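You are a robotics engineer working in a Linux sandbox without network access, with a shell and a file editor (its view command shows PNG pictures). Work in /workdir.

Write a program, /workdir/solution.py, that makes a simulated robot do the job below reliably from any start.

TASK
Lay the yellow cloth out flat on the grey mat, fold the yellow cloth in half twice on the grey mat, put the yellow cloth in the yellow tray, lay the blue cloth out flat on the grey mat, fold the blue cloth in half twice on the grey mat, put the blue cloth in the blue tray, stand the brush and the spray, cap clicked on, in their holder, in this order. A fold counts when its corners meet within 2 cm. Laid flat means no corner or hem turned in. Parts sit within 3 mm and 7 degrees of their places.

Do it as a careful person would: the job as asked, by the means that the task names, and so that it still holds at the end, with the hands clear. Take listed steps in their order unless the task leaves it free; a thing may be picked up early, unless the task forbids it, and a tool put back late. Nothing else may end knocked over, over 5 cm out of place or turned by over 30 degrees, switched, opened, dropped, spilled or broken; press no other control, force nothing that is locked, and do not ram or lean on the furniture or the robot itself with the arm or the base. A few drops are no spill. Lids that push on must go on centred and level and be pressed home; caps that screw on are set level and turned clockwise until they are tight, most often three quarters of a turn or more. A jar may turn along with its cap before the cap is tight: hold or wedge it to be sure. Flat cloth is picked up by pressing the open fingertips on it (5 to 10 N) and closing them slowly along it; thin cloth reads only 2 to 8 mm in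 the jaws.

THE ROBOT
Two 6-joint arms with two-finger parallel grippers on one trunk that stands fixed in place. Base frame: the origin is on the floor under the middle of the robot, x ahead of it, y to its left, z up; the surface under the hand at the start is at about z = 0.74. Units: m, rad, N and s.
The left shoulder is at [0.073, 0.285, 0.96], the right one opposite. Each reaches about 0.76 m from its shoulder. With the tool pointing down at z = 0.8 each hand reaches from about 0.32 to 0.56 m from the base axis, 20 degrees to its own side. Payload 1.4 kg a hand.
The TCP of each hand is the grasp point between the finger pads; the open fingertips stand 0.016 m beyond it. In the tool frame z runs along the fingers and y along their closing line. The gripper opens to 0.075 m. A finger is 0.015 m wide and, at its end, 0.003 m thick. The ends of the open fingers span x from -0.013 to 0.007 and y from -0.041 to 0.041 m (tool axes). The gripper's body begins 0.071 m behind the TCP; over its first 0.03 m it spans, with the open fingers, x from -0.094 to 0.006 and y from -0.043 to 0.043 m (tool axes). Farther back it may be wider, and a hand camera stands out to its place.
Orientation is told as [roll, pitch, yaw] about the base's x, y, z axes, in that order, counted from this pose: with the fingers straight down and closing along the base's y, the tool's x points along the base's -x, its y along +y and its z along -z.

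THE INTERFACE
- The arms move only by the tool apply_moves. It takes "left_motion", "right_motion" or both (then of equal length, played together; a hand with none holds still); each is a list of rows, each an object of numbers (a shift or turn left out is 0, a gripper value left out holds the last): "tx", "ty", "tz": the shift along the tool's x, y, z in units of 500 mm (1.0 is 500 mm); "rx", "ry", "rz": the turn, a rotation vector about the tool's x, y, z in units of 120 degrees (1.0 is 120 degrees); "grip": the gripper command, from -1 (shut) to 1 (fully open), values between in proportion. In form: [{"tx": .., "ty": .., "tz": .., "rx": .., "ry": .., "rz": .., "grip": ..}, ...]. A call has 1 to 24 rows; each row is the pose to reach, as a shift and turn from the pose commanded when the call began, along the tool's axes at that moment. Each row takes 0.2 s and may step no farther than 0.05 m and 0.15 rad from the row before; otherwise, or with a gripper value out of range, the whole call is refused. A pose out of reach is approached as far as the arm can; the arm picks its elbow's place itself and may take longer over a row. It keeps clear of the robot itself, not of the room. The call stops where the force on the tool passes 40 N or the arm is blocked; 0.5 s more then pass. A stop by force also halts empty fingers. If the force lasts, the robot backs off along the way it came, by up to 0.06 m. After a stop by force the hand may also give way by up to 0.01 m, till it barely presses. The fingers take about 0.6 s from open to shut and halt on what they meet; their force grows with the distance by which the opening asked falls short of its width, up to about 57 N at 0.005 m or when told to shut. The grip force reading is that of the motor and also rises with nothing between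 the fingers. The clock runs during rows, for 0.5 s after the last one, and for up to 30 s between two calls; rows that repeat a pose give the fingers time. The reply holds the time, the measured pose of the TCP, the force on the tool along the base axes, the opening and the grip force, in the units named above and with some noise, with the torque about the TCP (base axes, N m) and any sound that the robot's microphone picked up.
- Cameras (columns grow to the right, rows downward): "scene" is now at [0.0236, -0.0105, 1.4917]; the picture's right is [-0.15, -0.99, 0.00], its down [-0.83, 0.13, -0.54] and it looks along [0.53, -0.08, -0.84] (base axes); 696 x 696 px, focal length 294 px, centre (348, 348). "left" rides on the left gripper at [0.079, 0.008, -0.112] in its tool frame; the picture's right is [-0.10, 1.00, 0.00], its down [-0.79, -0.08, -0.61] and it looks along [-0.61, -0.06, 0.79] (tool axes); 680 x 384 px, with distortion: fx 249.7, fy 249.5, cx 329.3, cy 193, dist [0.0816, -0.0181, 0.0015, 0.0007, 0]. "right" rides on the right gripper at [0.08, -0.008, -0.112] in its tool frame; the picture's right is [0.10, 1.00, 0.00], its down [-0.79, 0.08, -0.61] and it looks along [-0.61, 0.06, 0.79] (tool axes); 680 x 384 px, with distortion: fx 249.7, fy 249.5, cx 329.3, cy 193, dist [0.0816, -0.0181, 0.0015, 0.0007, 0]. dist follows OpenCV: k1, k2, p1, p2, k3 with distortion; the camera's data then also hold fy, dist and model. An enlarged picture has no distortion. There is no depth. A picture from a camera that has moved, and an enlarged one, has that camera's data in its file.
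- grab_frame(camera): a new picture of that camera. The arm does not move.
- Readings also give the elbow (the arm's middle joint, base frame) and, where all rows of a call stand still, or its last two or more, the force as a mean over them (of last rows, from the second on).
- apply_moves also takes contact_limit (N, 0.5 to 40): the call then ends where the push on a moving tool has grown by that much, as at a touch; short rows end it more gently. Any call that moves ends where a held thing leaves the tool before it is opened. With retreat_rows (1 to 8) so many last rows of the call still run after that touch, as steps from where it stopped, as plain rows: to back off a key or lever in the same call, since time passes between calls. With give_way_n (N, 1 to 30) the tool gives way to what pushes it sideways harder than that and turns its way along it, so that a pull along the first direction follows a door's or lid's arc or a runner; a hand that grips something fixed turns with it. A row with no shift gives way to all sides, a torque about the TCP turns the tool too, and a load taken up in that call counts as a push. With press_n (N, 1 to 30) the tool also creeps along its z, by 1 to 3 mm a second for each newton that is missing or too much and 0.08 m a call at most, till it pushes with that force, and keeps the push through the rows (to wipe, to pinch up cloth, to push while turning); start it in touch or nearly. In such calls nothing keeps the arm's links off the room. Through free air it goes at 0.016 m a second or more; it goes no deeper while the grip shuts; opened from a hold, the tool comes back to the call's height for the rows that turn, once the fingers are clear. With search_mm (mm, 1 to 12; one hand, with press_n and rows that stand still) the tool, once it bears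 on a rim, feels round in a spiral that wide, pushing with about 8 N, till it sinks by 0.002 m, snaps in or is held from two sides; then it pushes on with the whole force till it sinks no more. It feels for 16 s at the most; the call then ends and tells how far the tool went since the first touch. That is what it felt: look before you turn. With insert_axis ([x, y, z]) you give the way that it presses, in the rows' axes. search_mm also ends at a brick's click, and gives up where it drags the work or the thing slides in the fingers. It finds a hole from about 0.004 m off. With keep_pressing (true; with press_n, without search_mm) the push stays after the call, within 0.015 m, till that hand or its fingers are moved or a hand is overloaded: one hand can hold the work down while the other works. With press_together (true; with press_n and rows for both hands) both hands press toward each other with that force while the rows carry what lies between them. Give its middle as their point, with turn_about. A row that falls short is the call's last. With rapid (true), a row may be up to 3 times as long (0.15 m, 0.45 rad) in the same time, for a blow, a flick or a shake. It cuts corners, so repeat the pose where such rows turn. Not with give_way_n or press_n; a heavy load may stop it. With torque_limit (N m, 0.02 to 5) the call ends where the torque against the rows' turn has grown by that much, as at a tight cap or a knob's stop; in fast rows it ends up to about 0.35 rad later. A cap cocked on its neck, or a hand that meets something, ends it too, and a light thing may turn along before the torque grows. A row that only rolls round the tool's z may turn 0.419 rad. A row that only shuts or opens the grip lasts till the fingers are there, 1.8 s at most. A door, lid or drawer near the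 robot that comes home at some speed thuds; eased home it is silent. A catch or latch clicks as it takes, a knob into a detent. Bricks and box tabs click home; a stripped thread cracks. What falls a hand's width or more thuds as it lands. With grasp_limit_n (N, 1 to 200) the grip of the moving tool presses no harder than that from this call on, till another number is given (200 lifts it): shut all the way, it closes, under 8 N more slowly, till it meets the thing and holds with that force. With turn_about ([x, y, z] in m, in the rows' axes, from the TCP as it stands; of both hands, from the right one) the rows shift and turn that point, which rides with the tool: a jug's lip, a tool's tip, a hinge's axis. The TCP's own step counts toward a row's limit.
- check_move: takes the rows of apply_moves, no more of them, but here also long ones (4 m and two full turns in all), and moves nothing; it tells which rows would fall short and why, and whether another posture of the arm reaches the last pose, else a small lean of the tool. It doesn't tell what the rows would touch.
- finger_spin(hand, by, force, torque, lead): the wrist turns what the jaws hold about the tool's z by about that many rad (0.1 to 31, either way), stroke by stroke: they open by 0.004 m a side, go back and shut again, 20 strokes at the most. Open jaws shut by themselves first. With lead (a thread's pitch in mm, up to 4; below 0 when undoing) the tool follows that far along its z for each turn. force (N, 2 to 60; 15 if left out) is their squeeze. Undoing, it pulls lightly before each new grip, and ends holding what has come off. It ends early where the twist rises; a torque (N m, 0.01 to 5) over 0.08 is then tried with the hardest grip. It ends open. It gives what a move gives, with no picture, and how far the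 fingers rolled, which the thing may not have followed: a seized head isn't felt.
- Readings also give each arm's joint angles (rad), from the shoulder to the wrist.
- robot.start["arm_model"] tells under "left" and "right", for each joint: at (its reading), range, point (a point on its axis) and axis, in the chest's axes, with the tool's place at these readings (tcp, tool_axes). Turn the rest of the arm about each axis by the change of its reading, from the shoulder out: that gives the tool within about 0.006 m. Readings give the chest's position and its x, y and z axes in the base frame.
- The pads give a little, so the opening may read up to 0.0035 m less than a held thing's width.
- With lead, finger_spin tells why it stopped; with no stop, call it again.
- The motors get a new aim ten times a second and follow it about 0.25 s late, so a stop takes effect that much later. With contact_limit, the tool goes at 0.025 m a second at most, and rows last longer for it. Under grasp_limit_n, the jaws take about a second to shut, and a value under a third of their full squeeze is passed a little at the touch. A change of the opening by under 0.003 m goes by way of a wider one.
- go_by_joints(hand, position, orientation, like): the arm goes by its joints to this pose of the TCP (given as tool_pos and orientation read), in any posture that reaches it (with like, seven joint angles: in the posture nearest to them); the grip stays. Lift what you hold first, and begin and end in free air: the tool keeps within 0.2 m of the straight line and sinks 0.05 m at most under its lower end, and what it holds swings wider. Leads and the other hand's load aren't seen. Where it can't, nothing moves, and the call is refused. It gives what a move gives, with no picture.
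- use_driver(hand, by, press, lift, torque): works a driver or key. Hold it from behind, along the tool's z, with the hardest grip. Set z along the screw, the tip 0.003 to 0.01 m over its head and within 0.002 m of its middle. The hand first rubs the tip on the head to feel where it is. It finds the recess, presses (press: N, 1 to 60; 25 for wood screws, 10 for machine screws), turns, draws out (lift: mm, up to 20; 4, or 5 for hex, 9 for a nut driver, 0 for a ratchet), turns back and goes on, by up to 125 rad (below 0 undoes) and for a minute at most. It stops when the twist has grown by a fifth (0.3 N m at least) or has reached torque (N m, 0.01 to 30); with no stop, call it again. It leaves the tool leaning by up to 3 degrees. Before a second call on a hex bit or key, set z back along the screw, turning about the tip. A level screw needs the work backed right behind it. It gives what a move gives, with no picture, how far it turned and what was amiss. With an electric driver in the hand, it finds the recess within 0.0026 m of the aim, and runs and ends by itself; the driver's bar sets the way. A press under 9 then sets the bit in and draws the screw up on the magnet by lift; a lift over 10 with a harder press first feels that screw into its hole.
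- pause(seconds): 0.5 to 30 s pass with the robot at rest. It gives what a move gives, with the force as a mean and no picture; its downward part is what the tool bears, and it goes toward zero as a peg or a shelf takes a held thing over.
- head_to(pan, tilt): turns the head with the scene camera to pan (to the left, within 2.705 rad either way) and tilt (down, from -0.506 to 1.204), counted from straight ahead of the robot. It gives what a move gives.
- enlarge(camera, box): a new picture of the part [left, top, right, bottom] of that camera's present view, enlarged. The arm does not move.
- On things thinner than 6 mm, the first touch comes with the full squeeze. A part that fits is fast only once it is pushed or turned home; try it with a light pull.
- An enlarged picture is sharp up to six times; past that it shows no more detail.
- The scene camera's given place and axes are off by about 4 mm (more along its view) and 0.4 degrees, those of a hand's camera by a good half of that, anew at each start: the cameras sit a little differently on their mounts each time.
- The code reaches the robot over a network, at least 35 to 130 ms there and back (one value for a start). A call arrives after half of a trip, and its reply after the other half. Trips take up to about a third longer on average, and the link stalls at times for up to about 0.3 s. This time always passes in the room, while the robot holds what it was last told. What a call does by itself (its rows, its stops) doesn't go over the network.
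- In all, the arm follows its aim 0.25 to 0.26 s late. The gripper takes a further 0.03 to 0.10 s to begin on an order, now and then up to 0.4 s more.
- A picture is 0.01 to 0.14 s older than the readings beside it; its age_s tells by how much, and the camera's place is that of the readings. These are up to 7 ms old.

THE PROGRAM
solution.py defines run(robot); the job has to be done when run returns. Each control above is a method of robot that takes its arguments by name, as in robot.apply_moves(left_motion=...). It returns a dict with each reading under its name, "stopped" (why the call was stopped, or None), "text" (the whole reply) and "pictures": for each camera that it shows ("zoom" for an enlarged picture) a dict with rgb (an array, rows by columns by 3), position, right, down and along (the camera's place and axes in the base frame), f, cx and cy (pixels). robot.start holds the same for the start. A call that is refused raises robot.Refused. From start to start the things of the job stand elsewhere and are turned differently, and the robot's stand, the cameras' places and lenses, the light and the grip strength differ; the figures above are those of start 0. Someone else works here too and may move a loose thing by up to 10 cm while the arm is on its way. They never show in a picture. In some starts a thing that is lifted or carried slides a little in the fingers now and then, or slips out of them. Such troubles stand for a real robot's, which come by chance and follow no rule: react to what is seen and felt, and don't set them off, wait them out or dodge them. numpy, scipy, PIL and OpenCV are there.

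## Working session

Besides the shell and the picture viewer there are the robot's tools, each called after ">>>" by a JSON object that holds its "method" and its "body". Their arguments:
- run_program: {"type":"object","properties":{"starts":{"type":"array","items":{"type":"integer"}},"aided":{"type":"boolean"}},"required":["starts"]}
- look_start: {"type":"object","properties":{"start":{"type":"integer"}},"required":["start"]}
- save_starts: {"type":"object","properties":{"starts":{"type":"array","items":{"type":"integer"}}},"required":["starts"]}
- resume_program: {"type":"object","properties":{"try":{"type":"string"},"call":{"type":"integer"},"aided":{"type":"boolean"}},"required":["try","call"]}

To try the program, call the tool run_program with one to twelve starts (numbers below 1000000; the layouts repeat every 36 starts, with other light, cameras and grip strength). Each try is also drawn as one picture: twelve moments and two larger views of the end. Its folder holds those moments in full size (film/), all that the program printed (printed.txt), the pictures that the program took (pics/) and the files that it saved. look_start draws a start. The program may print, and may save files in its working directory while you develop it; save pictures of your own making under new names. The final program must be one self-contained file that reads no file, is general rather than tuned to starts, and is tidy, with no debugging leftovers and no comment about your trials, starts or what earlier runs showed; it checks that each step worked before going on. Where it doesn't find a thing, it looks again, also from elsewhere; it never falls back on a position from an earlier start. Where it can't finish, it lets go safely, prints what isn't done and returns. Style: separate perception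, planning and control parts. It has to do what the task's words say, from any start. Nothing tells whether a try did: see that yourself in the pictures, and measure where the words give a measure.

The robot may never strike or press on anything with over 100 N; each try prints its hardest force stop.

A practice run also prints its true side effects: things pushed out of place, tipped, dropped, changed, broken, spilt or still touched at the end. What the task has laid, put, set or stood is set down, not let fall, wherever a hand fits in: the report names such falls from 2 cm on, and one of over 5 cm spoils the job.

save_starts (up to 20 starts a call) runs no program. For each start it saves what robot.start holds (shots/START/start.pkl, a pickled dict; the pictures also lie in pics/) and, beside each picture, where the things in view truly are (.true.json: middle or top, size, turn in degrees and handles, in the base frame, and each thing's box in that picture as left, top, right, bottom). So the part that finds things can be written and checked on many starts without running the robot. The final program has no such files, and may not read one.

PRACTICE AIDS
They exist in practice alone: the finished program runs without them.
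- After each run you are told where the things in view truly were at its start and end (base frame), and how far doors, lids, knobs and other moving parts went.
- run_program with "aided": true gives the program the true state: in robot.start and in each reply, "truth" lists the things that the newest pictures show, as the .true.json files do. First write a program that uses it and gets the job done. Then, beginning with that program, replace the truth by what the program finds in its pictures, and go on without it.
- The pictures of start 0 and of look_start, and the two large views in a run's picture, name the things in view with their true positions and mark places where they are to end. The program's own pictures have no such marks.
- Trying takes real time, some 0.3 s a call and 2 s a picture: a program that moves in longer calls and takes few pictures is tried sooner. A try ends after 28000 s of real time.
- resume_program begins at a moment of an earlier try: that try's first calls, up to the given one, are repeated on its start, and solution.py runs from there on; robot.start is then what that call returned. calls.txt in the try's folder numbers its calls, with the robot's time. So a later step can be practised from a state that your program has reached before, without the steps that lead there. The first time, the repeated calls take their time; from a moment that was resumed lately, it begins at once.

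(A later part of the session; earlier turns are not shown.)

```bash
cd /workdir && wc -l src/*.py && cat src/00_head.py src/10_geometry.py
```

```text
    25 src/00_head.py
   263 src/10_geometry.py
   167 src/20_calib.py
   281 src/30_cloth.py
   202 src/35_items.py
   194 src/40_plan.py
   365 src/45_clothplan.py
   108 src/47_itemplan.py
   271 src/50_control.py
    49 src/60_setup.py
   133 src/70_clothhands.py
   121 src/75_itemhand.py
   160 src/80_clothjob.py
   125 src/85_itemjob.py
  2464 total
"""Fold two cloths into their trays, then stand the brush and the capped spray in their holder.

Parts: geometry and models, perception, planning, control, and the job itself.
Lengths are in metres, in a frame in which the mat lies level at TABLE.
"""
import itertools
import re
from dataclasses import dataclass

import cv2
import numpy as np
from scipy import ndimage
from scipy.optimize import least_squares
from scipy.spatial.transform import Rotation

HANDS = ("left", "right")
SIDE = {"left": 1.0, "right": -1.0}
TABLE = 0.74
MAT_HALF = 0.17
UP = np.array([0.0, 0.0, 1.0])


class Failed(Exception):
    """A step did not work and has no further remedy."""


# ----------------------------------------------------------------------------
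# Geometry and models
# ----------------------------------------------------------------------------

POINTING_DOWN = np.diag([-1.0, 1.0, -1.0])
TIP = np.array([0.0, 0.0, 0.016])
FULL_OPENING = 0.075


def mirrored_balls(*rows):
    """Rows of balls (x, y, z, radius in the tool's axes) from a first to a last, on both sides of the hand."""
    return np.vstack([np.linspace(*row) * [1, side, 1, 1] for side in (-1, 1) for row in rows])


FINGER_BALLS = mirrored_balls(([0.0, 0.004, 0.01, 0.006], [-0.025, 0.012, -0.06, 0.021], 5))
HAND_BALLS = mirrored_balls(
    ([-0.092, 0.051, -0.088, 0.012], [0.006, 0.071, -0.088, 0.012], 5),  # body
    ([-0.092, 0.017, -0.088, 0.012], [0.006, 0.024, -0.088, 0.012], 3),
    ([0.079, 0.004, -0.112, 0.018], [0.0, 0.0, -0.15, 0.011], 4),  # camera
    ([-0.044, 0.0, -0.12, 0.035], [-0.044, 0.0, -0.145, 0.04], 2))  # barrel


def rot(vector):
    return cv2.Rodrigues(np.asarray(vector, float))[0]


def rot_vector(matrix):
    return Rotation.from_matrix(matrix).as_rotvec()


def unit(vector):
    vector = np.asarray(vector, float)
    return vector / max(np.linalg.norm(vector), 1e-12)


def norm(vector):
    return float(np.linalg.norm(vector))


def heading(vector):
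    return float(np.arctan2(vector[1], vector[0]))


def along(angle):
    return np.array([np.cos(angle), np.sin(angle)])


def left_of(vector):
    return np.array([-vector[1], vector[0]])


def wrap(angle, period=2 * np.pi):
    return (angle + period / 2) % period - period / 2


def turned(vector, angle):
    return np.asarray(vector, float) @ rot([0, 0, angle])[:2, :2].T


def at(xy, height=0.0):
    """The point that lies so high above the table."""
    return np.array([xy[0], xy[1], TABLE + height])


def tool_axes(yaw, lean=0.0):
    """Fingers down, leaning forward along yaw, with a level closing line."""
    return rot([0, 0, yaw]) @ rot([0, -lean, 0]) @ POINTING_DOWN


@dataclass
class Pose:
    p: np.ndarray
    R: np.ndarray

    def moved(self, shift):
        return Pose(self.p + shift, self.R)

    def led(self, lead):
        """This pose shifted and turned by a lead that is given in the base's axes."""
        return Pose(self.p + lead.p, lead.R @ self.R)

    def towards(self, other, share):
        turn = rot_vector(self.R.T @ other.R)
        return Pose(self.p + share * (other.p - self.p), self.R @ rot(share * turn))

    @property
    def tip(self):
        return self.p + self.R @ TIP


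def tip_pose(point, axes):
    """The tool pose that has the fingertips at this point."""
    return Pose(np.asarray(point, float) - axes @ TIP, axes)


class Arm:
    """Kinematics of one arm, and the errors between its readings and its true pose."""

    UPPER, FORE, DROP = 0.264, np.array([0.245, 0.0, 0.06]), 0.074
    WRIST_TO_TCP = np.array([0.044, 0.0, 0.1664])
    LOW = np.array([-2.583, -1.535, 0.66, -1.535, 0.035, -2.059])
    HIGH = np.array([3.019, 2.059, 2.95, 1.535, 3.106, 2.059])
    RESERVE = np.array([0.0, 0.0, 0.07, 0.0, 0.0, 0.0])  # a nearly straight elbow gains little reach

    STIFFNESS = np.array([70.0, 70.0, 70.0, 14.0, 12.0, 10.0])
    LAG = np.array([0.0037, 0.011, 0.008, 0.005, 0.006, 0.0065])  # by which friction keeps a joint behind its aim

    def __init__(self, hand):
        self.side = SIDE[hand]
        self.base = np.array([0.06, 0.3 * self.side, 0.96])
        self.errors = np.zeros(18)  # joints, base turn, base shift, camera turn, camera shift

    def chain(self, q):
        """Tool pose and the joints' places for these joint angles."""
        R = rot([0, 0, -self.side * q[0]])
        shoulder = self.base + R @ [0.02, 0, 0]
        R = R @ rot([0, q[1], 0])
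        elbow = shoulder + R @ [0, 0, self.UPPER]
        R = R @ rot([0, q[2] - np.pi / 2, 0])
        forearm_end = elbow + R @ self.FORE
        R = R @ rot([0, q[3] - np.pi / 2, 0])
        wrist = forearm_end + R @ [0, 0, -self.DROP]
        R = R @ rot([self.side * (q[4] - np.pi / 2), 0, 0]) @ rot([0, 0, self.side * q[5]]) @ POINTING_DOWN
        return Pose(wrist + R @ self.WRIST_TO_TCP, R), np.array([shoulder, elbow, forearm_end, wrist])

    def joints(self, pose):
        """Joint angles for a pose; the arm is stretched out toward one beyond its length."""
        wrist = pose.p - pose.R @ self.WRIST_TO_TCP - self.base
        azimuth = heading(wrist)
        M = rot([0, 0, -azimuth]) @ pose.R @ POINTING_DOWN
        pitch, sway, roll = np.arctan2(M[0, 2], M[2, 2]), -np.arcsin(M[1, 2]), np.arctan2(M[1, 0], M[1, 1])
        r = norm(wrist[:2]) - 0.02 + self.DROP * np.sin(pitch)
        z = wrist[2] + self.DROP * np.cos(pitch)
        upper, fore, span = self.UPPER, norm(self.FORE), np.hypot(r, z)
        span = float(np.clip(span, upper - fore + 1e-6, upper + fore - 1e-6))
        q2 = np.pi / 2 - np.arctan2(z, r) - np.arccos((upper ** 2 + span ** 2 - fore ** 2) / (2 * upper * span))
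        q3 = np.arccos((span ** 2 - upper ** 2 - fore ** 2) / (2 * upper * fore)) + np.arctan2(self.FORE[2], self.FORE[0])
        return np.array([-self.side * azimuth, q2, q3, pitch - q2 - q3 + np.pi,
                         np.pi / 2 + self.side * sway, self.side * roll])

    def margin(self, pose):
        """How far (rad) the nearest joint is from its end; negative out of reach."""
        q = self.joints(pose) - self.errors[:6]
        return float(min((q - self.LOW - self.RESERVE).min(), (self.HIGH - q).min()))

    def within_reach(self, pose):
        return self.chain(np.clip(self.joints(pose), self.LOW + 0.01, self.HIGH - 0.01))[0]

    def overcoming(self, start, goal):
        """The command that takes the tool from start to goal against the joints' friction."""
        q = self.joints(goal)
        change = q - self.joints(goal.towards(start, min(1.0, 0.03 / (norm(goal.p - start.p) + 1e-6))))
        return self.chain(q + 0.75 * self.LAG * np.clip(change / 0.003, -1, 1))[0]

    def _offset(self, pose, change):
        """The pose that the arm takes when its joints turn on by so much."""
        q = self.joints(pose)
        turned = self.chain(q + change)[0]
        return Pose(pose.p + turned.p - self.chain(q)[0].p, turned.R)

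    def give(self, pose, force):
        """How far the command must lead the tool for the soft joints to push with this force."""
        q = self.joints(pose)
        here = self.chain(q)[0]
        levers = np.array([self.chain(q + step)[0].p - here.p for step in 1e-5 * np.eye(6)]) / 1e-5
        ahead = self.chain(q + levers @ force / self.STIFFNESS)[0]
        return Pose(ahead.p - here.p, ahead.R @ here.R.T)

    def balls(self, pose, opening=0.04):
        """Middles and radii of balls that stand for the fingers, the hand and the forearm."""
        _, elbow, forearm_end, wrist = self.chain(self.joints(pose))[1]
        arm = [[*wrist, 0.05], [*(wrist + forearm_end) / 2, 0.063], [*forearm_end, 0.062],
               *([*(forearm_end + share * (elbow - forearm_end)), 0.045] for share in (0.2, 0.4, 0.6, 0.8, 1.0))]
        hand = np.vstack([FINGER_BALLS + np.sign(FINGER_BALLS) * [0, opening / 2, 0, 0], HAND_BALLS])
        return np.vstack([np.c_[pose.p + hand[:, :3] @ pose.R.T, hand[:, 3]], arm])

    def true_pose(self, reading, errors=None):
        errors = self.errors if errors is None else errors
        pose = self._offset(reading, errors[:6])
        turn = rot(errors[6:9])
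        return Pose(self.base + errors[9:12] + turn @ (pose.p - self.base), turn @ pose.R)

    def reading_for(self, pose):
        """The reading at which the tool truly has this pose."""
        turn = rot(self.errors[6:9]).T
        pose = Pose(self.base + turn @ (pose.p - self.base - self.errors[9:12]), turn @ pose.R)
        return self._offset(pose, -self.errors[:6])

    def true_camera(self, reading, camera, errors=None):
        """The hand camera's true pose, from the tool's reading and the camera's told pose."""
        errors = self.errors if errors is None else errors
        tool = self.true_pose(reading, errors)
        place = reading.R.T @ (camera.p - reading.p) + errors[15:18]
        return Pose(tool.p + tool.R @ place, tool.R @ rot(errors[12:15]) @ reading.R.T @ camera.R)


def clearance(balls, others):
    return float((np.linalg.norm(balls[:, None, :3] - others[:, :3], axis=-1) - balls[:, 3:] - others[:, 3]).min())


class View:
    """A picture with its camera."""

    def __init__(self, picture):
        self.rgb = np.asarray(picture["rgb"])
        self.told = Pose(np.array(picture["position"], float),
                         Rotation.from_matrix(np.stack([picture[k] for k in ("right", "down", "along")], 1)).as_matrix())
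        self.pose = self.told
        self.focal = np.array([picture["f"], picture.get("fy", picture["f"])], float)
        self.centre = np.array([picture["cx"], picture["cy"]], float)
        self.dist = np.array(picture.get("dist", np.zeros(5)), float)

    def project(self, points, pose=None):
        pose = pose or self.pose
        local = (np.asarray(points, float) - pose.p) @ pose.R
        depth = np.maximum(local[..., 2], 1e-3)
        x, y = local[..., 0] / depth, local[..., 1] / depth
        if self.dist.any():
            k1, k2, p1, p2 = self.dist[:4]
            r2 = np.minimum(x * x + y * y, 3.0)
            gain = 1 + k1 * r2 + k2 * r2 * r2
            x, y = (x * gain + 2 * p1 * x * y + p2 * (r2 + 2 * x * x),
                    y * gain + 2 * p2 * x * y + p1 * (r2 + 2 * y * y))
        return np.stack([x, y], -1) * self.focal + self.centre

    def rays(self, pixels):
        flat = (np.asarray(pixels, float).reshape(-1, 1, 2) - self.centre) / self.focal
        flat = cv2.undistortPoints(flat, np.eye(3), self.dist).reshape(-1, 2)
        return (np.c_[flat, np.ones(len(flat))] @ self.pose.R.T).reshape(np.shape(pixels)[:-1] + (3,))

    def on_level(self, pixels, height=0.0):
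        """Where these pixels' rays meet the level so high above the table."""
        rays = self.rays(pixels)
        return self.pose.p + rays * ((TABLE + height - self.pose.p[2]) / rays[..., 2:])

    def sample(self, image, points):
        pixels = self.project(points).astype(np.float32)
        return cv2.remap(image, pixels[..., 0], pixels[..., 1], cv2.INTER_LINEAR)


class Grid:
    """A raster over the table, seen from above with the far side at the top."""

    def __init__(self, middle, half, step):
        self.step = step
        self.shape = tuple(int(round(2 * h / step)) + 1 for h in np.broadcast_to(half, 2))
        self.origin = np.asarray(middle, float)[:2] + (np.array(self.shape) - 1) / 2 * step

    def place(self, pixels):
        return self.origin - np.asarray(pixels, float)[..., ::-1] * self.step

    def pixel(self, places):
        return ((self.origin - np.asarray(places, float)[..., :2]) / self.step)[..., ::-1]

    def points(self, height=0.0):
        rows, columns = np.indices(self.shape)
        return np.dstack([self.place(np.dstack([columns, rows])), np.full(self.shape, TABLE + height)])

    def look_up(self, image, places):
        pixels = self.pixel(places)
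        return ndimage.map_coordinates(image.astype(np.float32), [pixels[..., 1], pixels[..., 0]], order=1)
```

```bash
cd /workdir && cat src/30_cloth.py
```

```text
# ----------------------------------------------------------------------------
# Perception: trays and cloths
# ----------------------------------------------------------------------------

COLOURS = {"yellow": (24, 122), "blue": (106, 95)}  # hue, least saturation
TRAY_HALF, TRAY_RIM, TRAY_FLOOR = 0.088, 0.02, 0.004
CLOTH_SIDE, CLOTH_HEIGHT = 0.25, 0.002


def colour_mask(view, colour):
    hue, least = COLOURS[colour]
    hsv = cv2.cvtColor(cv2.GaussianBlur(view.rgb, (0, 0), 0.7), cv2.COLOR_RGB2HSV).astype(np.float32)
    return ((abs(wrap(hsv[..., 0] - hue, 180)) < 11) & (hsv[..., 1] > least) & (hsv[..., 2] > 25)).astype(np.uint8)


def hull_mask(view, points):
    hull = cv2.convexHull(np.round(view.project(points) * 8).astype(np.int32))
    return cv2.fillConvexPoly(np.zeros(view.rgb.shape[:2], np.uint8), hull, 1, shift=3)


def tray_box(tray, margin=0.0):
    return [at(place, height) for place in tray.place(SQUARE * (TRAY_HALF + margin)) for height in (0.0, TRAY_RIM)]


def find_tray(view, colour):
    """The square of this colour that has a tray's size, or None."""
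    mask = colour_mask(view, colour).astype(np.float32)
    grid = Grid(view.on_level(np.array(mask.shape[::-1]) / 2), 0.45, 0.003)
    top = view.sample(mask, grid.points(TRAY_RIM / 2))
    size, best = int(2 * TRAY_HALF / grid.step), (0.0, None)
    for yaw in np.radians(np.arange(-45, 45, 5)):
        turn = cv2.getRotationMatrix2D(tuple((np.array(top.shape) - 1) / 2), -np.degrees(yaw), 1.0)
        upright = cv2.warpAffine(top, turn, top.shape)
        inside, near, far = (cv2.blur(upright, (n, n)) * n * n for n in (size - 2, size + 4, size + 10))
        score = 3 * inside / (size - 2) ** 2 - 2 - (far - near) / (12 * size + 84)
        row, column = np.unravel_index(score.argmax(), score.shape)
        pixel = cv2.invertAffineTransform(turn) @ [column, row, 1]
        best = max(best, (score.max(), Square(grid.place(pixel), yaw)), key=lambda pair: pair[0])
    return refine_tray(view, mask, best[1]) if best[0] > 0.35 else None


def tray_is_at(view, colour, tray):
    return colour_mask(view, colour)[hull_mask(view, tray_box(tray, -0.003)) > 0].mean() > 0.95


def refine_tray(view, mask, tray):
    """Fit the tray's silhouette to the mask's border."""
    inner = cv2.distanceTransform(mask.astype(np.uint8), cv2.DIST_L2, 5)
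    distance = cv2.distanceTransform(1 - mask.astype(np.uint8), cv2.DIST_L2, 5) - inner
    shares = np.linspace(0.12, 0.88, 15)[:, None]

    def gaps(x):
        square, points = Square(x[:2], x[2]), []
        corners = square.place(SQUARE * TRAY_HALF)
        for a, b in zip(corners, np.roll(corners, -1, 0)):
            faces_camera = left_of(b - a) @ (view.pose.p[:2] - a) < 0
            points += [at(place, 0.002 if faces_camera else TRAY_RIM) for place in a + shares * (b - a)]
        return ndimage.map_coordinates(distance, view.project(points).T[::-1], order=1, mode="nearest")

    x = least_squares(gaps, [*tray.middle, tray.yaw], loss="cauchy", f_scale=2.0, x_scale=[0.01, 0.01, 0.1]).x
    return Square(x[:2], x[2])


def resampled(loop, step=0.001):
    closed = np.vstack([loop, loop[:1]])
    length = np.r_[0, np.cumsum(np.linalg.norm(np.diff(closed, axis=0), axis=1))]
    marks = np.arange(0, length[-1], step)
    return np.stack([np.interp(marks, length, closed[:, k]) for k in (0, 1)], 1)


def signed_area(loop):
    return 0.5 * float(np.sum(loop[:, 0] * np.roll(loop[:, 1], -1) - loop[:, 1] * np.roll(loop[:, 0], -1)))


@dataclass
class Corner:
    """A sharp turn of a cloth's outline, which runs counterclockwise."""
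    place: np.ndarray
    index: int
    edges: np.ndarray  # directions of the outline's two arms: the one before, the one after
    angle: float
    square: float  # near 1 for a sharp right angle
    quality: float  # near 1 if it also lies flat and single

    @property
    def inward(self):
        return unit(self.edges.sum(0))


@dataclass
class Hem:
    """A stretch of the outline that may be a hem between two corners."""
    ends: np.ndarray
    ways: np.ndarray  # its direction from each end
    length: float
    score: float  # above 0 for a likely one


class Cloth:
    """A cloth as one picture shows it, laid onto the table's plane."""

    def __init__(self, view, mask, hidden, height):
        self.view, self.mask, self.height = view, mask, height
        contour = max(cv2.findContours(mask, cv2.RETR_EXTERNAL, cv2.CHAIN_APPROX_NONE)[0], key=len)[:, 0]
        contour = ndimage.gaussian_filter1d(contour.astype(float), 1.0, axis=0, mode="wrap")
        outline = resampled(view.on_level(contour, height)[:, :2])
        self.outline = outline if signed_area(outline) > 0 else outline[::-1]
        self.area = signed_area(self.outline)
        self.grid = Grid((outline.min(0) + outline.max(0)) / 2, np.ptp(outline, axis=0) / 2 + 0.02, 0.001)
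        self.filled = cv2.fillPoly(np.zeros(self.grid.shape, np.uint8),
                                   [np.round(self.grid.pixel(outline)).astype(np.int32)], 1)
        self.depth = cv2.distanceTransform(self.filled, cv2.DIST_L2, 5) * self.grid.step
        self.middle = self.grid.place(np.argwhere(self.filled).mean(0)[::-1])
        self.top = view.sample(view.rgb, self.grid.points(height))
        self.creases = self._creases()
        pixels = np.round(view.project([at(place, height) for place in self.outline])).astype(int)
        pixels = np.clip(pixels, 0, np.array(mask.shape[::-1]) - 1)
        self.cut = cv2.dilate(hidden, np.ones((9, 9), np.uint8))[pixels[:, 1], pixels[:, 0]] > 0
        self.corners = self._corners()

    def _creases(self):
        """The steepness of the shading within the outline, in shares of the brightness per millimetre."""
        inside = (self.depth > 0.0025).astype(np.float32)
        light = np.log(self.top.max(-1).astype(np.float32) + 5)
        smooth = cv2.GaussianBlur(light * inside, (0, 0), 1.5) / (cv2.GaussianBlur(inside, (0, 0), 1.5) + 1e-6)
        return np.hypot(*np.gradient(smooth)) * inside

    def stretch(self, index, first, last):
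        return self.outline[np.arange(index + first, index + last, np.sign(last - first)) % len(self.outline)]

    def _angles(self, span):
        before, after = (np.roll(self.outline, k, 0) - self.outline for k in (span, -span))
        return (np.arctan2(*before.T[::-1]) - np.arctan2(*after.T[::-1])) % (2 * np.pi)

    def _corners(self):
        sharp, wide = self._angles(9), self._angles(30)
        turn = sharp + self._angles(18)
        peaks = (turn == ndimage.minimum_filter1d(turn, 21, mode="wrap")) & (np.minimum(sharp, wide + 0.2) < 2.5)
        corners = []
        for index in np.nonzero(peaks & ~ndimage.maximum_filter1d(self.cut, 21, mode="wrap"))[0]:
            arms = [self.stretch(index, 3 * way, 22 * way) for way in (-1, 1)]
            edges = np.array([unit(arm[-7:].mean(0) - arm[:7].mean(0)) for arm in arms])
            angle = (heading(edges[0]) - heading(edges[1])) % (2 * np.pi)
            place = self.outline[index]
            if 0.5 < angle < 2.4:
                normals = np.array([left_of(edge) for edge in edges])
                meeting = np.linalg.solve(normals, [n @ arm.mean(0) for n, arm in zip(normals, arms)])
                place = meeting if norm(meeting - place) < 0.005 else place
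            shape = np.array([(sharp[index] - 1.68) / 0.3, (angle - np.pi / 2) / 0.25, (wide[index] - np.pi / 2) / 0.35])
            near = (np.linalg.norm(self.grid.points()[..., :2] - place, axis=-1) < 0.04) & (self.depth > 0.003)
            creased = np.percentile(self.creases[near], 92) if near.any() else 1.0
            square = float(np.exp(-shape @ shape / 4))
            corners.append(Corner(place, int(index), edges, angle, square, square / (1 + (creased / 0.03) ** 2)))
        return corners

    def hems(self):
        """Stretches between two corners, scored by how long, straight and smooth they are."""
        hems = []
        for a, b in itertools.permutations([corner for corner in self.corners if corner.angle < 2.6], 2):
            count, chord, line = (b.index - a.index) % len(self.outline), norm(b.place - a.place), unit(b.place - a.place)
            if not 0.12 < chord < CLOTH_SIDE + 0.018 or not 100 < count < 330:
                continue
            points = self.stretch(a.index, 0, count)
            insets = (points - a.place) @ left_of(line)
            band = points[count // 8:-count // 8:2, None] + np.outer([0.004, 0.008, 0.014, 0.022], left_of(line))
            rough = np.minimum(self.grid.look_up(self.creases, band), 0.05).mean()
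            length = min(CLOTH_SIDE, chord + 0.6 * (count / 1000 - chord) * (insets.min() > -0.015))
            ends = sum(0.6 * c.square + 0.3 * c.quality - 0.5 * max(0.0, c.angle - 1.9) for c in (a, b))
            score = 8 * (length - CLOTH_SIDE) + 25 * insets.min() - 6 * insets.max() - 50 * rough + ends
            ways = np.array([unit(points[55] - points[8]), unit(points[-55] - points[-8])])
            hems.append(Hem(np.array([a.place, b.place]), ways, length, float(score)))
        return hems

    def within(self, place, distance):
        """The middle of what lies of the cloth at this distance from a place on its outline."""
        places = self.grid.place(np.argwhere(self.filled)[:, ::-1])
        return places[np.argsort(abs(np.linalg.norm(places - place, axis=1) - distance))[:150]].mean(0)

    def sharpness(self, place):
        """How much like a free corner the outline is at this place, from 0 to 1."""
        return max((corner.square for corner in self.corners if norm(corner.place - place) < 0.016), default=0.0)


class Quad:
    """Four straight hems fitted to a cloth's outline, counterclockwise."""

    def __init__(self, cloth):
        outline = cloth.outline
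        corners = cv2.boxPoints(cv2.minAreaRect(outline.astype(np.float32))).astype(float)
        corners = corners if signed_area(corners) > 0 else corners[::-1]
        for _ in range(3):
            shares, insets = self._measure(corners, outline)
            lines = []
            for k, start in enumerate(corners):
                mine = (abs(insets).argmin(0) == k) & (abs(shares[k] - 0.5) < 0.4)
                points = outline[mine] if mine.sum() > 10 else np.array([start, corners[(k + 1) % 4]])
                line = cv2.fitLine((1000 * points).astype(np.float32), cv2.DIST_HUBER, 0, 0.01, 0.01).ravel()
                lines.append([*left_of(line[:2]), left_of(line[:2]) @ line[2:] / 1000])
            pairs = np.stack([np.roll(lines, 1, 0), lines], 1)
            if abs(np.linalg.det(pairs[..., :2])).min() < 0.5:
                break
            corners = np.linalg.solve(pairs[..., :2], pairs[..., 2:])[..., 0]
        shares, insets = self._measure(corners, outline)
        self.corners, self.middle = corners, corners.mean(0)
        self.lengths = np.linalg.norm(np.roll(corners, -1, 0) - corners, axis=1)
        self.midpoints = (np.roll(corners, -1, 0) + corners) / 2
        self.corner_gaps = np.maximum(np.linalg.norm(outline[:, None] - corners, axis=-1).min(0), 0.0)
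        self.hem_gaps = np.array([np.max(abs(insets[k]), initial=0.0,
                                         where=(abs(insets).argmin(0) == k) & (abs(shares[k] - 0.5) < 0.4))
                                  for k in range(4)])

    @staticmethod
    def _measure(corners, points):
        """For each hem and point: how far along the hem it lies, as a share, and how far inside."""
        hems = np.roll(corners, -1, 0) - corners
        offsets = points - corners[:, None]
        lengths = np.linalg.norm(hems, axis=1, keepdims=True) + 1e-9
        return ((offsets * hems[:, None]).sum(-1) / lengths ** 2,
                (offsets * (hems[:, ::-1] * [-1, 1])[:, None]).sum(-1) / lengths)

    def inward(self, k):
        return unit(unit(self.corners[k - 1] - self.corners[k]) + unit(self.corners[(k + 1) % 4] - self.corners[k]))

    def facing(self, way):
        """The number of the hem that lies farthest this way."""
        return int(np.argmax([left_of(unit(self.corners[k] - self.corners[(k + 1) % 4])) @ way for k in range(4)]))


def is_spread(cloth, quad):
    """Whether the cloth lies single and four-sided, though it may be pleated or have a tip turned in."""
    return cloth.area > 0.044 and quad.hem_gaps.max() < 0.016 and 0.17 < quad.lengths.min() and quad.lengths.max() < 0.275


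def is_flat(cloth, quad):
    """Whether it has its whole size, straight hems and four sharp corners."""
    tips = [max((c for c in cloth.corners if norm(c.place - corner) < 0.016), key=lambda c: c.square, default=None)
            for corner in quad.corners]
    if not all(tip and tip.square > 0.25 for tip in tips):
        return False
    sides = np.array([norm(a.place - b.place) for a, b in zip(tips, tips[1:] + tips[:1])])
    return abs(sides - CLOTH_SIDE).max() < 0.009 and cloth.area > 0.0605 and quad.hem_gaps.max() < 0.007


def is_folded(cloth, quad, way, length, width):
    """Whether the outline is a clean rectangle, so long across this way and so wide along it."""
    sides = np.roll(quad.lengths, -quad.facing(way)) - [length, width] * 2
    return sides.min() > -0.012 and sides.max() < 0.011 and quad.corner_gaps.max() < 0.012 and quad.hem_gaps.max() < 0.008


def overhang(mat, places):
    """How far these places reach beyond the mat."""
    return float(abs(mat.offset(places)).max() - MAT_HALF)


def find_cloth(view, colour, tray=None, hidden=None, height=CLOTH_HEIGHT):
    """The largest patch of this colour outside its tray, or None."""
    hidden = np.zeros(view.rgb.shape[:2], np.uint8) if hidden is None else hidden.astype(np.uint8)
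    hidden[[0, -1]] = hidden[:, [0, -1]] = 1
    if tray is not None:
        hidden |= hull_mask(view, tray_box(tray, 0.004))
    mask = cv2.morphologyEx(colour_mask(view, colour) & (1 - hidden), cv2.MORPH_OPEN, np.ones((2, 2), np.uint8))
    mask = np.maximum(mask, np.roll(mask, -1, (0, 1))) & colour_mask(view, colour) & (1 - hidden)
    count, labels, stats, _ = cv2.connectedComponentsWithStats(mask)
    if count < 2 or stats[1:, cv2.CC_STAT_AREA].max() < 600:
        return None
    return Cloth(view, (labels == 1 + stats[1:, cv2.CC_STAT_AREA].argmax()).astype(np.uint8), hidden, height)


def has_moved(before, now, colour):
    """Whether the later of two like pictures shows this colour where the earlier one does not."""
    new = colour_mask(now, colour) > cv2.dilate(colour_mask(before, colour), np.ones((7, 7), np.uint8))
    return cv2.morphologyEx(new.astype(np.uint8), cv2.MORPH_OPEN, np.ones((3, 3), np.uint8)).sum() > 200


def flap_lengths(view, colour, place, yaw):
    """How far the cloth reaches to either side of a hand that has gathered it at this place on its edge."""
    aside = np.arange(-0.135, 0.136, 0.002)
    strip = place + aside[:, None, None] * left_of(along(yaw)) + np.arange(0.0, 0.026, 0.005)[:, None] * along(yaw)
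    points = np.dstack([strip, np.full(strip.shape[:2], TABLE + CLOTH_HEIGHT)])
    covered = view.sample(colour_mask(view, colour), points).mean(1) > 0.4
    return np.array([-aside[covered].min(initial=0.0), aside[covered].max(initial=0.0)])
```

```bash
cd /workdir && cat src/40_plan.py
```

```text
# ----------------------------------------------------------------------------
# Planning: the room, and hand poses in it
# ----------------------------------------------------------------------------

JOINT_MARGIN, ARM_GAP, ROOM_GAP = 0.12, 0.02, 0.012
AIR_GAP = 0.032  # between hands that carry the cloth
MOST_LEAN = 0.7
PINCH_OPENING, CORNER_OPENING = 0.05, 0.04


class Room:
    """Both arms and what they must keep clear of."""

    PLATE = np.array([0.203, 0.447, 0.008])  # the plate under the arms: front edge, half width, half thickness
    PLATE_HEIGHT, ARM_FOOT = 0.88, 0.07
    LEFT_LIMIT = 0.475  # of the work space, from the mat's middle

    def __init__(self, arms, mat):
        self.arms, self.mat = arms, mat
        self.things = {}

    def gap(self, hand, pose, opening=PINCH_OPENING, ignore=()):
        """The least room between this arm and anything but the other arm."""
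        arm = self.arms[hand]
        balls = arm.balls(pose, opening)
        x, y, z, radius = balls.T
        beyond = np.maximum(np.c_[x, abs(y), abs(z - self.PLATE_HEIGHT)] - self.PLATE, 0)
        foot = np.hypot(np.hypot(x - arm.base[0], y - arm.base[1]), np.maximum(z - 1.0, 0)) - self.ARM_FOOT
        gaps = [(np.linalg.norm(beyond, axis=1) - radius).min(), (foot - radius).min(),
                (self.mat.middle[1] + self.LEFT_LIMIT - y - radius).min(),
                (z - radius - TABLE)[len(FINGER_BALLS):].min()]
        low = balls[z - radius < TABLE + 0.12]
        return min(gaps + [clearance(low, thing) for name, thing in self.things.items() if name not in ignore and len(low)])

    def allows(self, hand, *poses, least=ROOM_GAP, **options):
        return all(self.arms[hand].margin(pose) > JOINT_MARGIN and self.gap(hand, pose, **options) > least
                   for pose in poses)

    def arm_balls(self, hand, pose, opening=PINCH_OPENING):
        """The arm where it truly is, and where the robot takes it to be."""
        arm = self.arms[hand]
        both = np.array([arm.balls(pose, opening), arm.balls(arm.reading_for(pose), opening)])
        both[:, len(FINGER_BALLS) + len(HAND_BALLS):, 3] += 0.007
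        return both

    def apart(self, poses, least=ARM_GAP):
        return len(poses) < 2 or min(map(clearance, *(self.arm_balls(hand, poses[hand]) for hand in HANDS))) > least

    def swing_is_free(self, starts, ends):
        """Whether the arms can turn their joints evenly from these poses to those."""
        joints = {hand: np.linspace(self.arms[hand].joints(starts[hand]), self.arms[hand].joints(ends[hand]), 14)
                  for hand in ends}
        for k in range(12, 0, -1):
            poses = {hand: self.arms[hand].chain(joints[hand][k])[0] for hand in ends}
            if not self.apart(poses, 0.01) or any(self.gap(hand, pose) < 0.006 for hand, pose in poses.items()):
                return False
        return True

    def way_in(self, poses):
        """Poses to pass between the parking places and these, or None."""
        parked = {hand: parking_pose(hand) for hand in poses}
        if self.swing_is_free(parked, poses):
            return []
        for rise, aside, ahead in itertools.product((0.07, 0.14, 0.2), (0.0, 0.05), (0.0, 0.05)):
            via = {hand: self.raised(hand, pose, [ahead, SIDE[hand] * aside, rise]) for hand, pose in poses.items()}
            if all(via.values()) and self.swing_is_free(via, poses) and self.swing_is_free(parked, via):
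                return [via]
        return None

    def raised(self, hand, pose, shift, **options):
        """The fingertips shifted so, with the hand tilted outward as far as the arm needs; or None."""
        outward = unit(pose.p[:2] - self.arms[hand].base[:2])
        poses = (tip_pose(pose.tip + shift, tilted(tilt * outward) @ pose.R) for tilt in np.arange(0, 0.9, 0.05))
        return next((pose for pose in poses if self.allows(hand, pose, **options)), None)


def rim_balls(tray):
    return np.array([[*at(place, TRAY_RIM - 0.002), -0.003] for place in resampled(tray.place(SQUARE * TRAY_HALF), 0.012)])


def column_balls(place, radius, height):
    return np.array([[*at(place, z), radius] for z in np.arange(height - radius / 2, 0, -radius)])


def parking_pose(hand):
    return Pose(np.array([0.33, 0.29 if hand == "left" else -0.34, 1.14]), tool_axes(0.0, 0.75))


def tilted(tilt):
    """The turn that makes downward fingers point toward tilt, by the angle that is its length."""
    return rot(np.r_[-left_of(tilt), 0.0])


@dataclass
class Pinch:
    """Where and how a hand sets its open fingertips on the table."""
    place: np.ndarray
    yaw: float
    lean: float
    opening: float = PINCH_OPENING
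    anchor: float = 0.0  # 1 or -1: the finger on that side of the tool's y stays put as the jaws close
    roll: float = 0.0  # lifts the finger on the tool's +y side

    def pose(self, height=0.0, width=None):
        """The hand's pose, so high above the table, when the jaws have closed to this width."""
        closed = 0.0 if width is None else self.opening - width
        place = self.place + self.anchor * closed / 2 * left_of(along(self.yaw))
        axes = rot(np.r_[self.roll * along(self.yaw), 0.0]) @ tool_axes(self.yaw, self.lean)
        return tip_pose(at(place, height + 0.005 * abs(np.sin(self.lean))), axes)


@dataclass
class Hold:
    """Where a hand holds cloth in the air; tilt is the level direction of its fingers, times the angle."""
    point: np.ndarray
    yaw: float
    tilt: np.ndarray

    def pose(self):
        return tip_pose(self.point, tilted(self.tilt) @ tool_axes(self.yaw))


def azimuth(room, hand, place):
    return heading(place[:2] - room.arms[hand].base[:2])


def own_turn(room, hand, place, yaw):
    """The same direction, counted within half a turn of the arm's own."""
    return azimuth(room, hand, place) + wrap(yaw - azimuth(room, hand, place))


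def reachable_hold(room, hand, point, yaw, tilt=(0.0, 0.0)):
    """The hold nearest to the wished one that the arm can take, or None."""
    bearing = azimuth(room, hand, point)
    yaw = float(np.clip(yaw, bearing - 1.8, bearing + 1.8))
    for more in sorted(np.arange(-0.6, 1.3, 0.1), key=abs):
        hold = Hold(point, yaw, np.asarray(tilt) + more * along(bearing))
        if room.allows(hand, hold.pose()):
            return hold
    return None


def pair_of_holds(room, points, yaws, tilts):
    """Holds for both hands near the wished tilts, but leaning apart as far as it takes; or None."""
    across = unit(points["left"][:2] - points["right"][:2])
    for spread, outward in sorted(itertools.product(np.arange(0.0, 0.9, 0.15), (0.0, 0.3, 0.6)), key=norm):
        holds = {hand: reachable_hold(room, hand, points[hand], yaws[hand], tilts[hand] - SIDE[hand] * spread * across
                                      + outward * along(azimuth(room, hand, points[hand]))) for hand in HANDS}
        if not all(holds.values()):
            return None
        if room.apart({hand: hold.pose() for hand, hold in holds.items()}, AIR_GAP):
            return holds
    return None


def leaning_pinches(room, hand, places, yaw, **options):
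    """For each lean at which the hand can set its fingertips down at all these places, those pinches; best first."""
    leans = sorted(np.arange(-0.4, MOST_LEAN + 0.01, 0.1), key=lambda lean: abs(lean - 0.12))
    rows = ([Pinch(place, own_turn(room, hand, places[0], yaw), lean, **options) for place in places] for lean in leans)
    return [row for row in rows if room.allows(hand, *(pinch.pose() for pinch in row), row[-1].pose(0.04))]


def pinch_place(cloth, target, yaw, opening=PINCH_OPENING, inset=0.002):
    """The place nearest to the target at which both fingertips stand on the cloth, or None."""
    places = Grid(target, 0.05, 0.002).points()[..., :2].reshape(-1, 2)
    feet = turned(SQUARE * [0.005, opening / 2 + 0.002], yaw)
    places = places[cloth.grid.look_up(cloth.depth, places[:, None] + feet).min(1) >= inset]
    return places[np.linalg.norm(places - target, axis=1).argmin()] if len(places) else None


def pinch_options(room, hand, cloth, target, yaws, yaw_cost, opening=PINCH_OPENING):
    """The pinches near a point of the cloth that the hand can take, each with its cost, the cheapest first."""
    options = []
    for yaw in yaws:
        place = pinch_place(cloth, target, yaw, opening)
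        for pinch, in [] if place is None else leaning_pinches(room, hand, [place], yaw, opening=opening):
            options.append((yaw_cost(pinch.yaw) + 2 * (pinch.lean - 0.1) ** 2 + 20 * norm(place - target), pinch))
    return sorted(options, key=lambda option: option[0])


def pair_of_pinches(room, options, most=40):
    """The cheapest pair among both hands' options that the arms can get to, and its cost; or None."""
    balls = {hand: [room.arm_balls(hand, pinch.pose(), pinch.opening) for _, pinch in options[hand][:most]] for hand in HANDS}
    pairs = sorted(itertools.product(*(range(len(balls[hand])) for hand in HANDS)),
                   key=lambda pair: options["left"][pair[0]][0] + options["right"][pair[1]][0])
    apart = ((left, right) for left, right in pairs
             if all(clearance(*both) > ARM_GAP for both in zip(balls["left"][left], balls["right"][right])))
    for left, right in itertools.islice(apart, 6):
        chosen = {"left": options["left"][left], "right": options["right"][right]}
        if room.way_in({hand: pinch.pose(0.04) for hand, (_, pinch) in chosen.items()}) is not None:
            return sum(cost for cost, _ in chosen.values()), {hand: pinch for hand, (_, pinch) in chosen.items()}
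    return None
```

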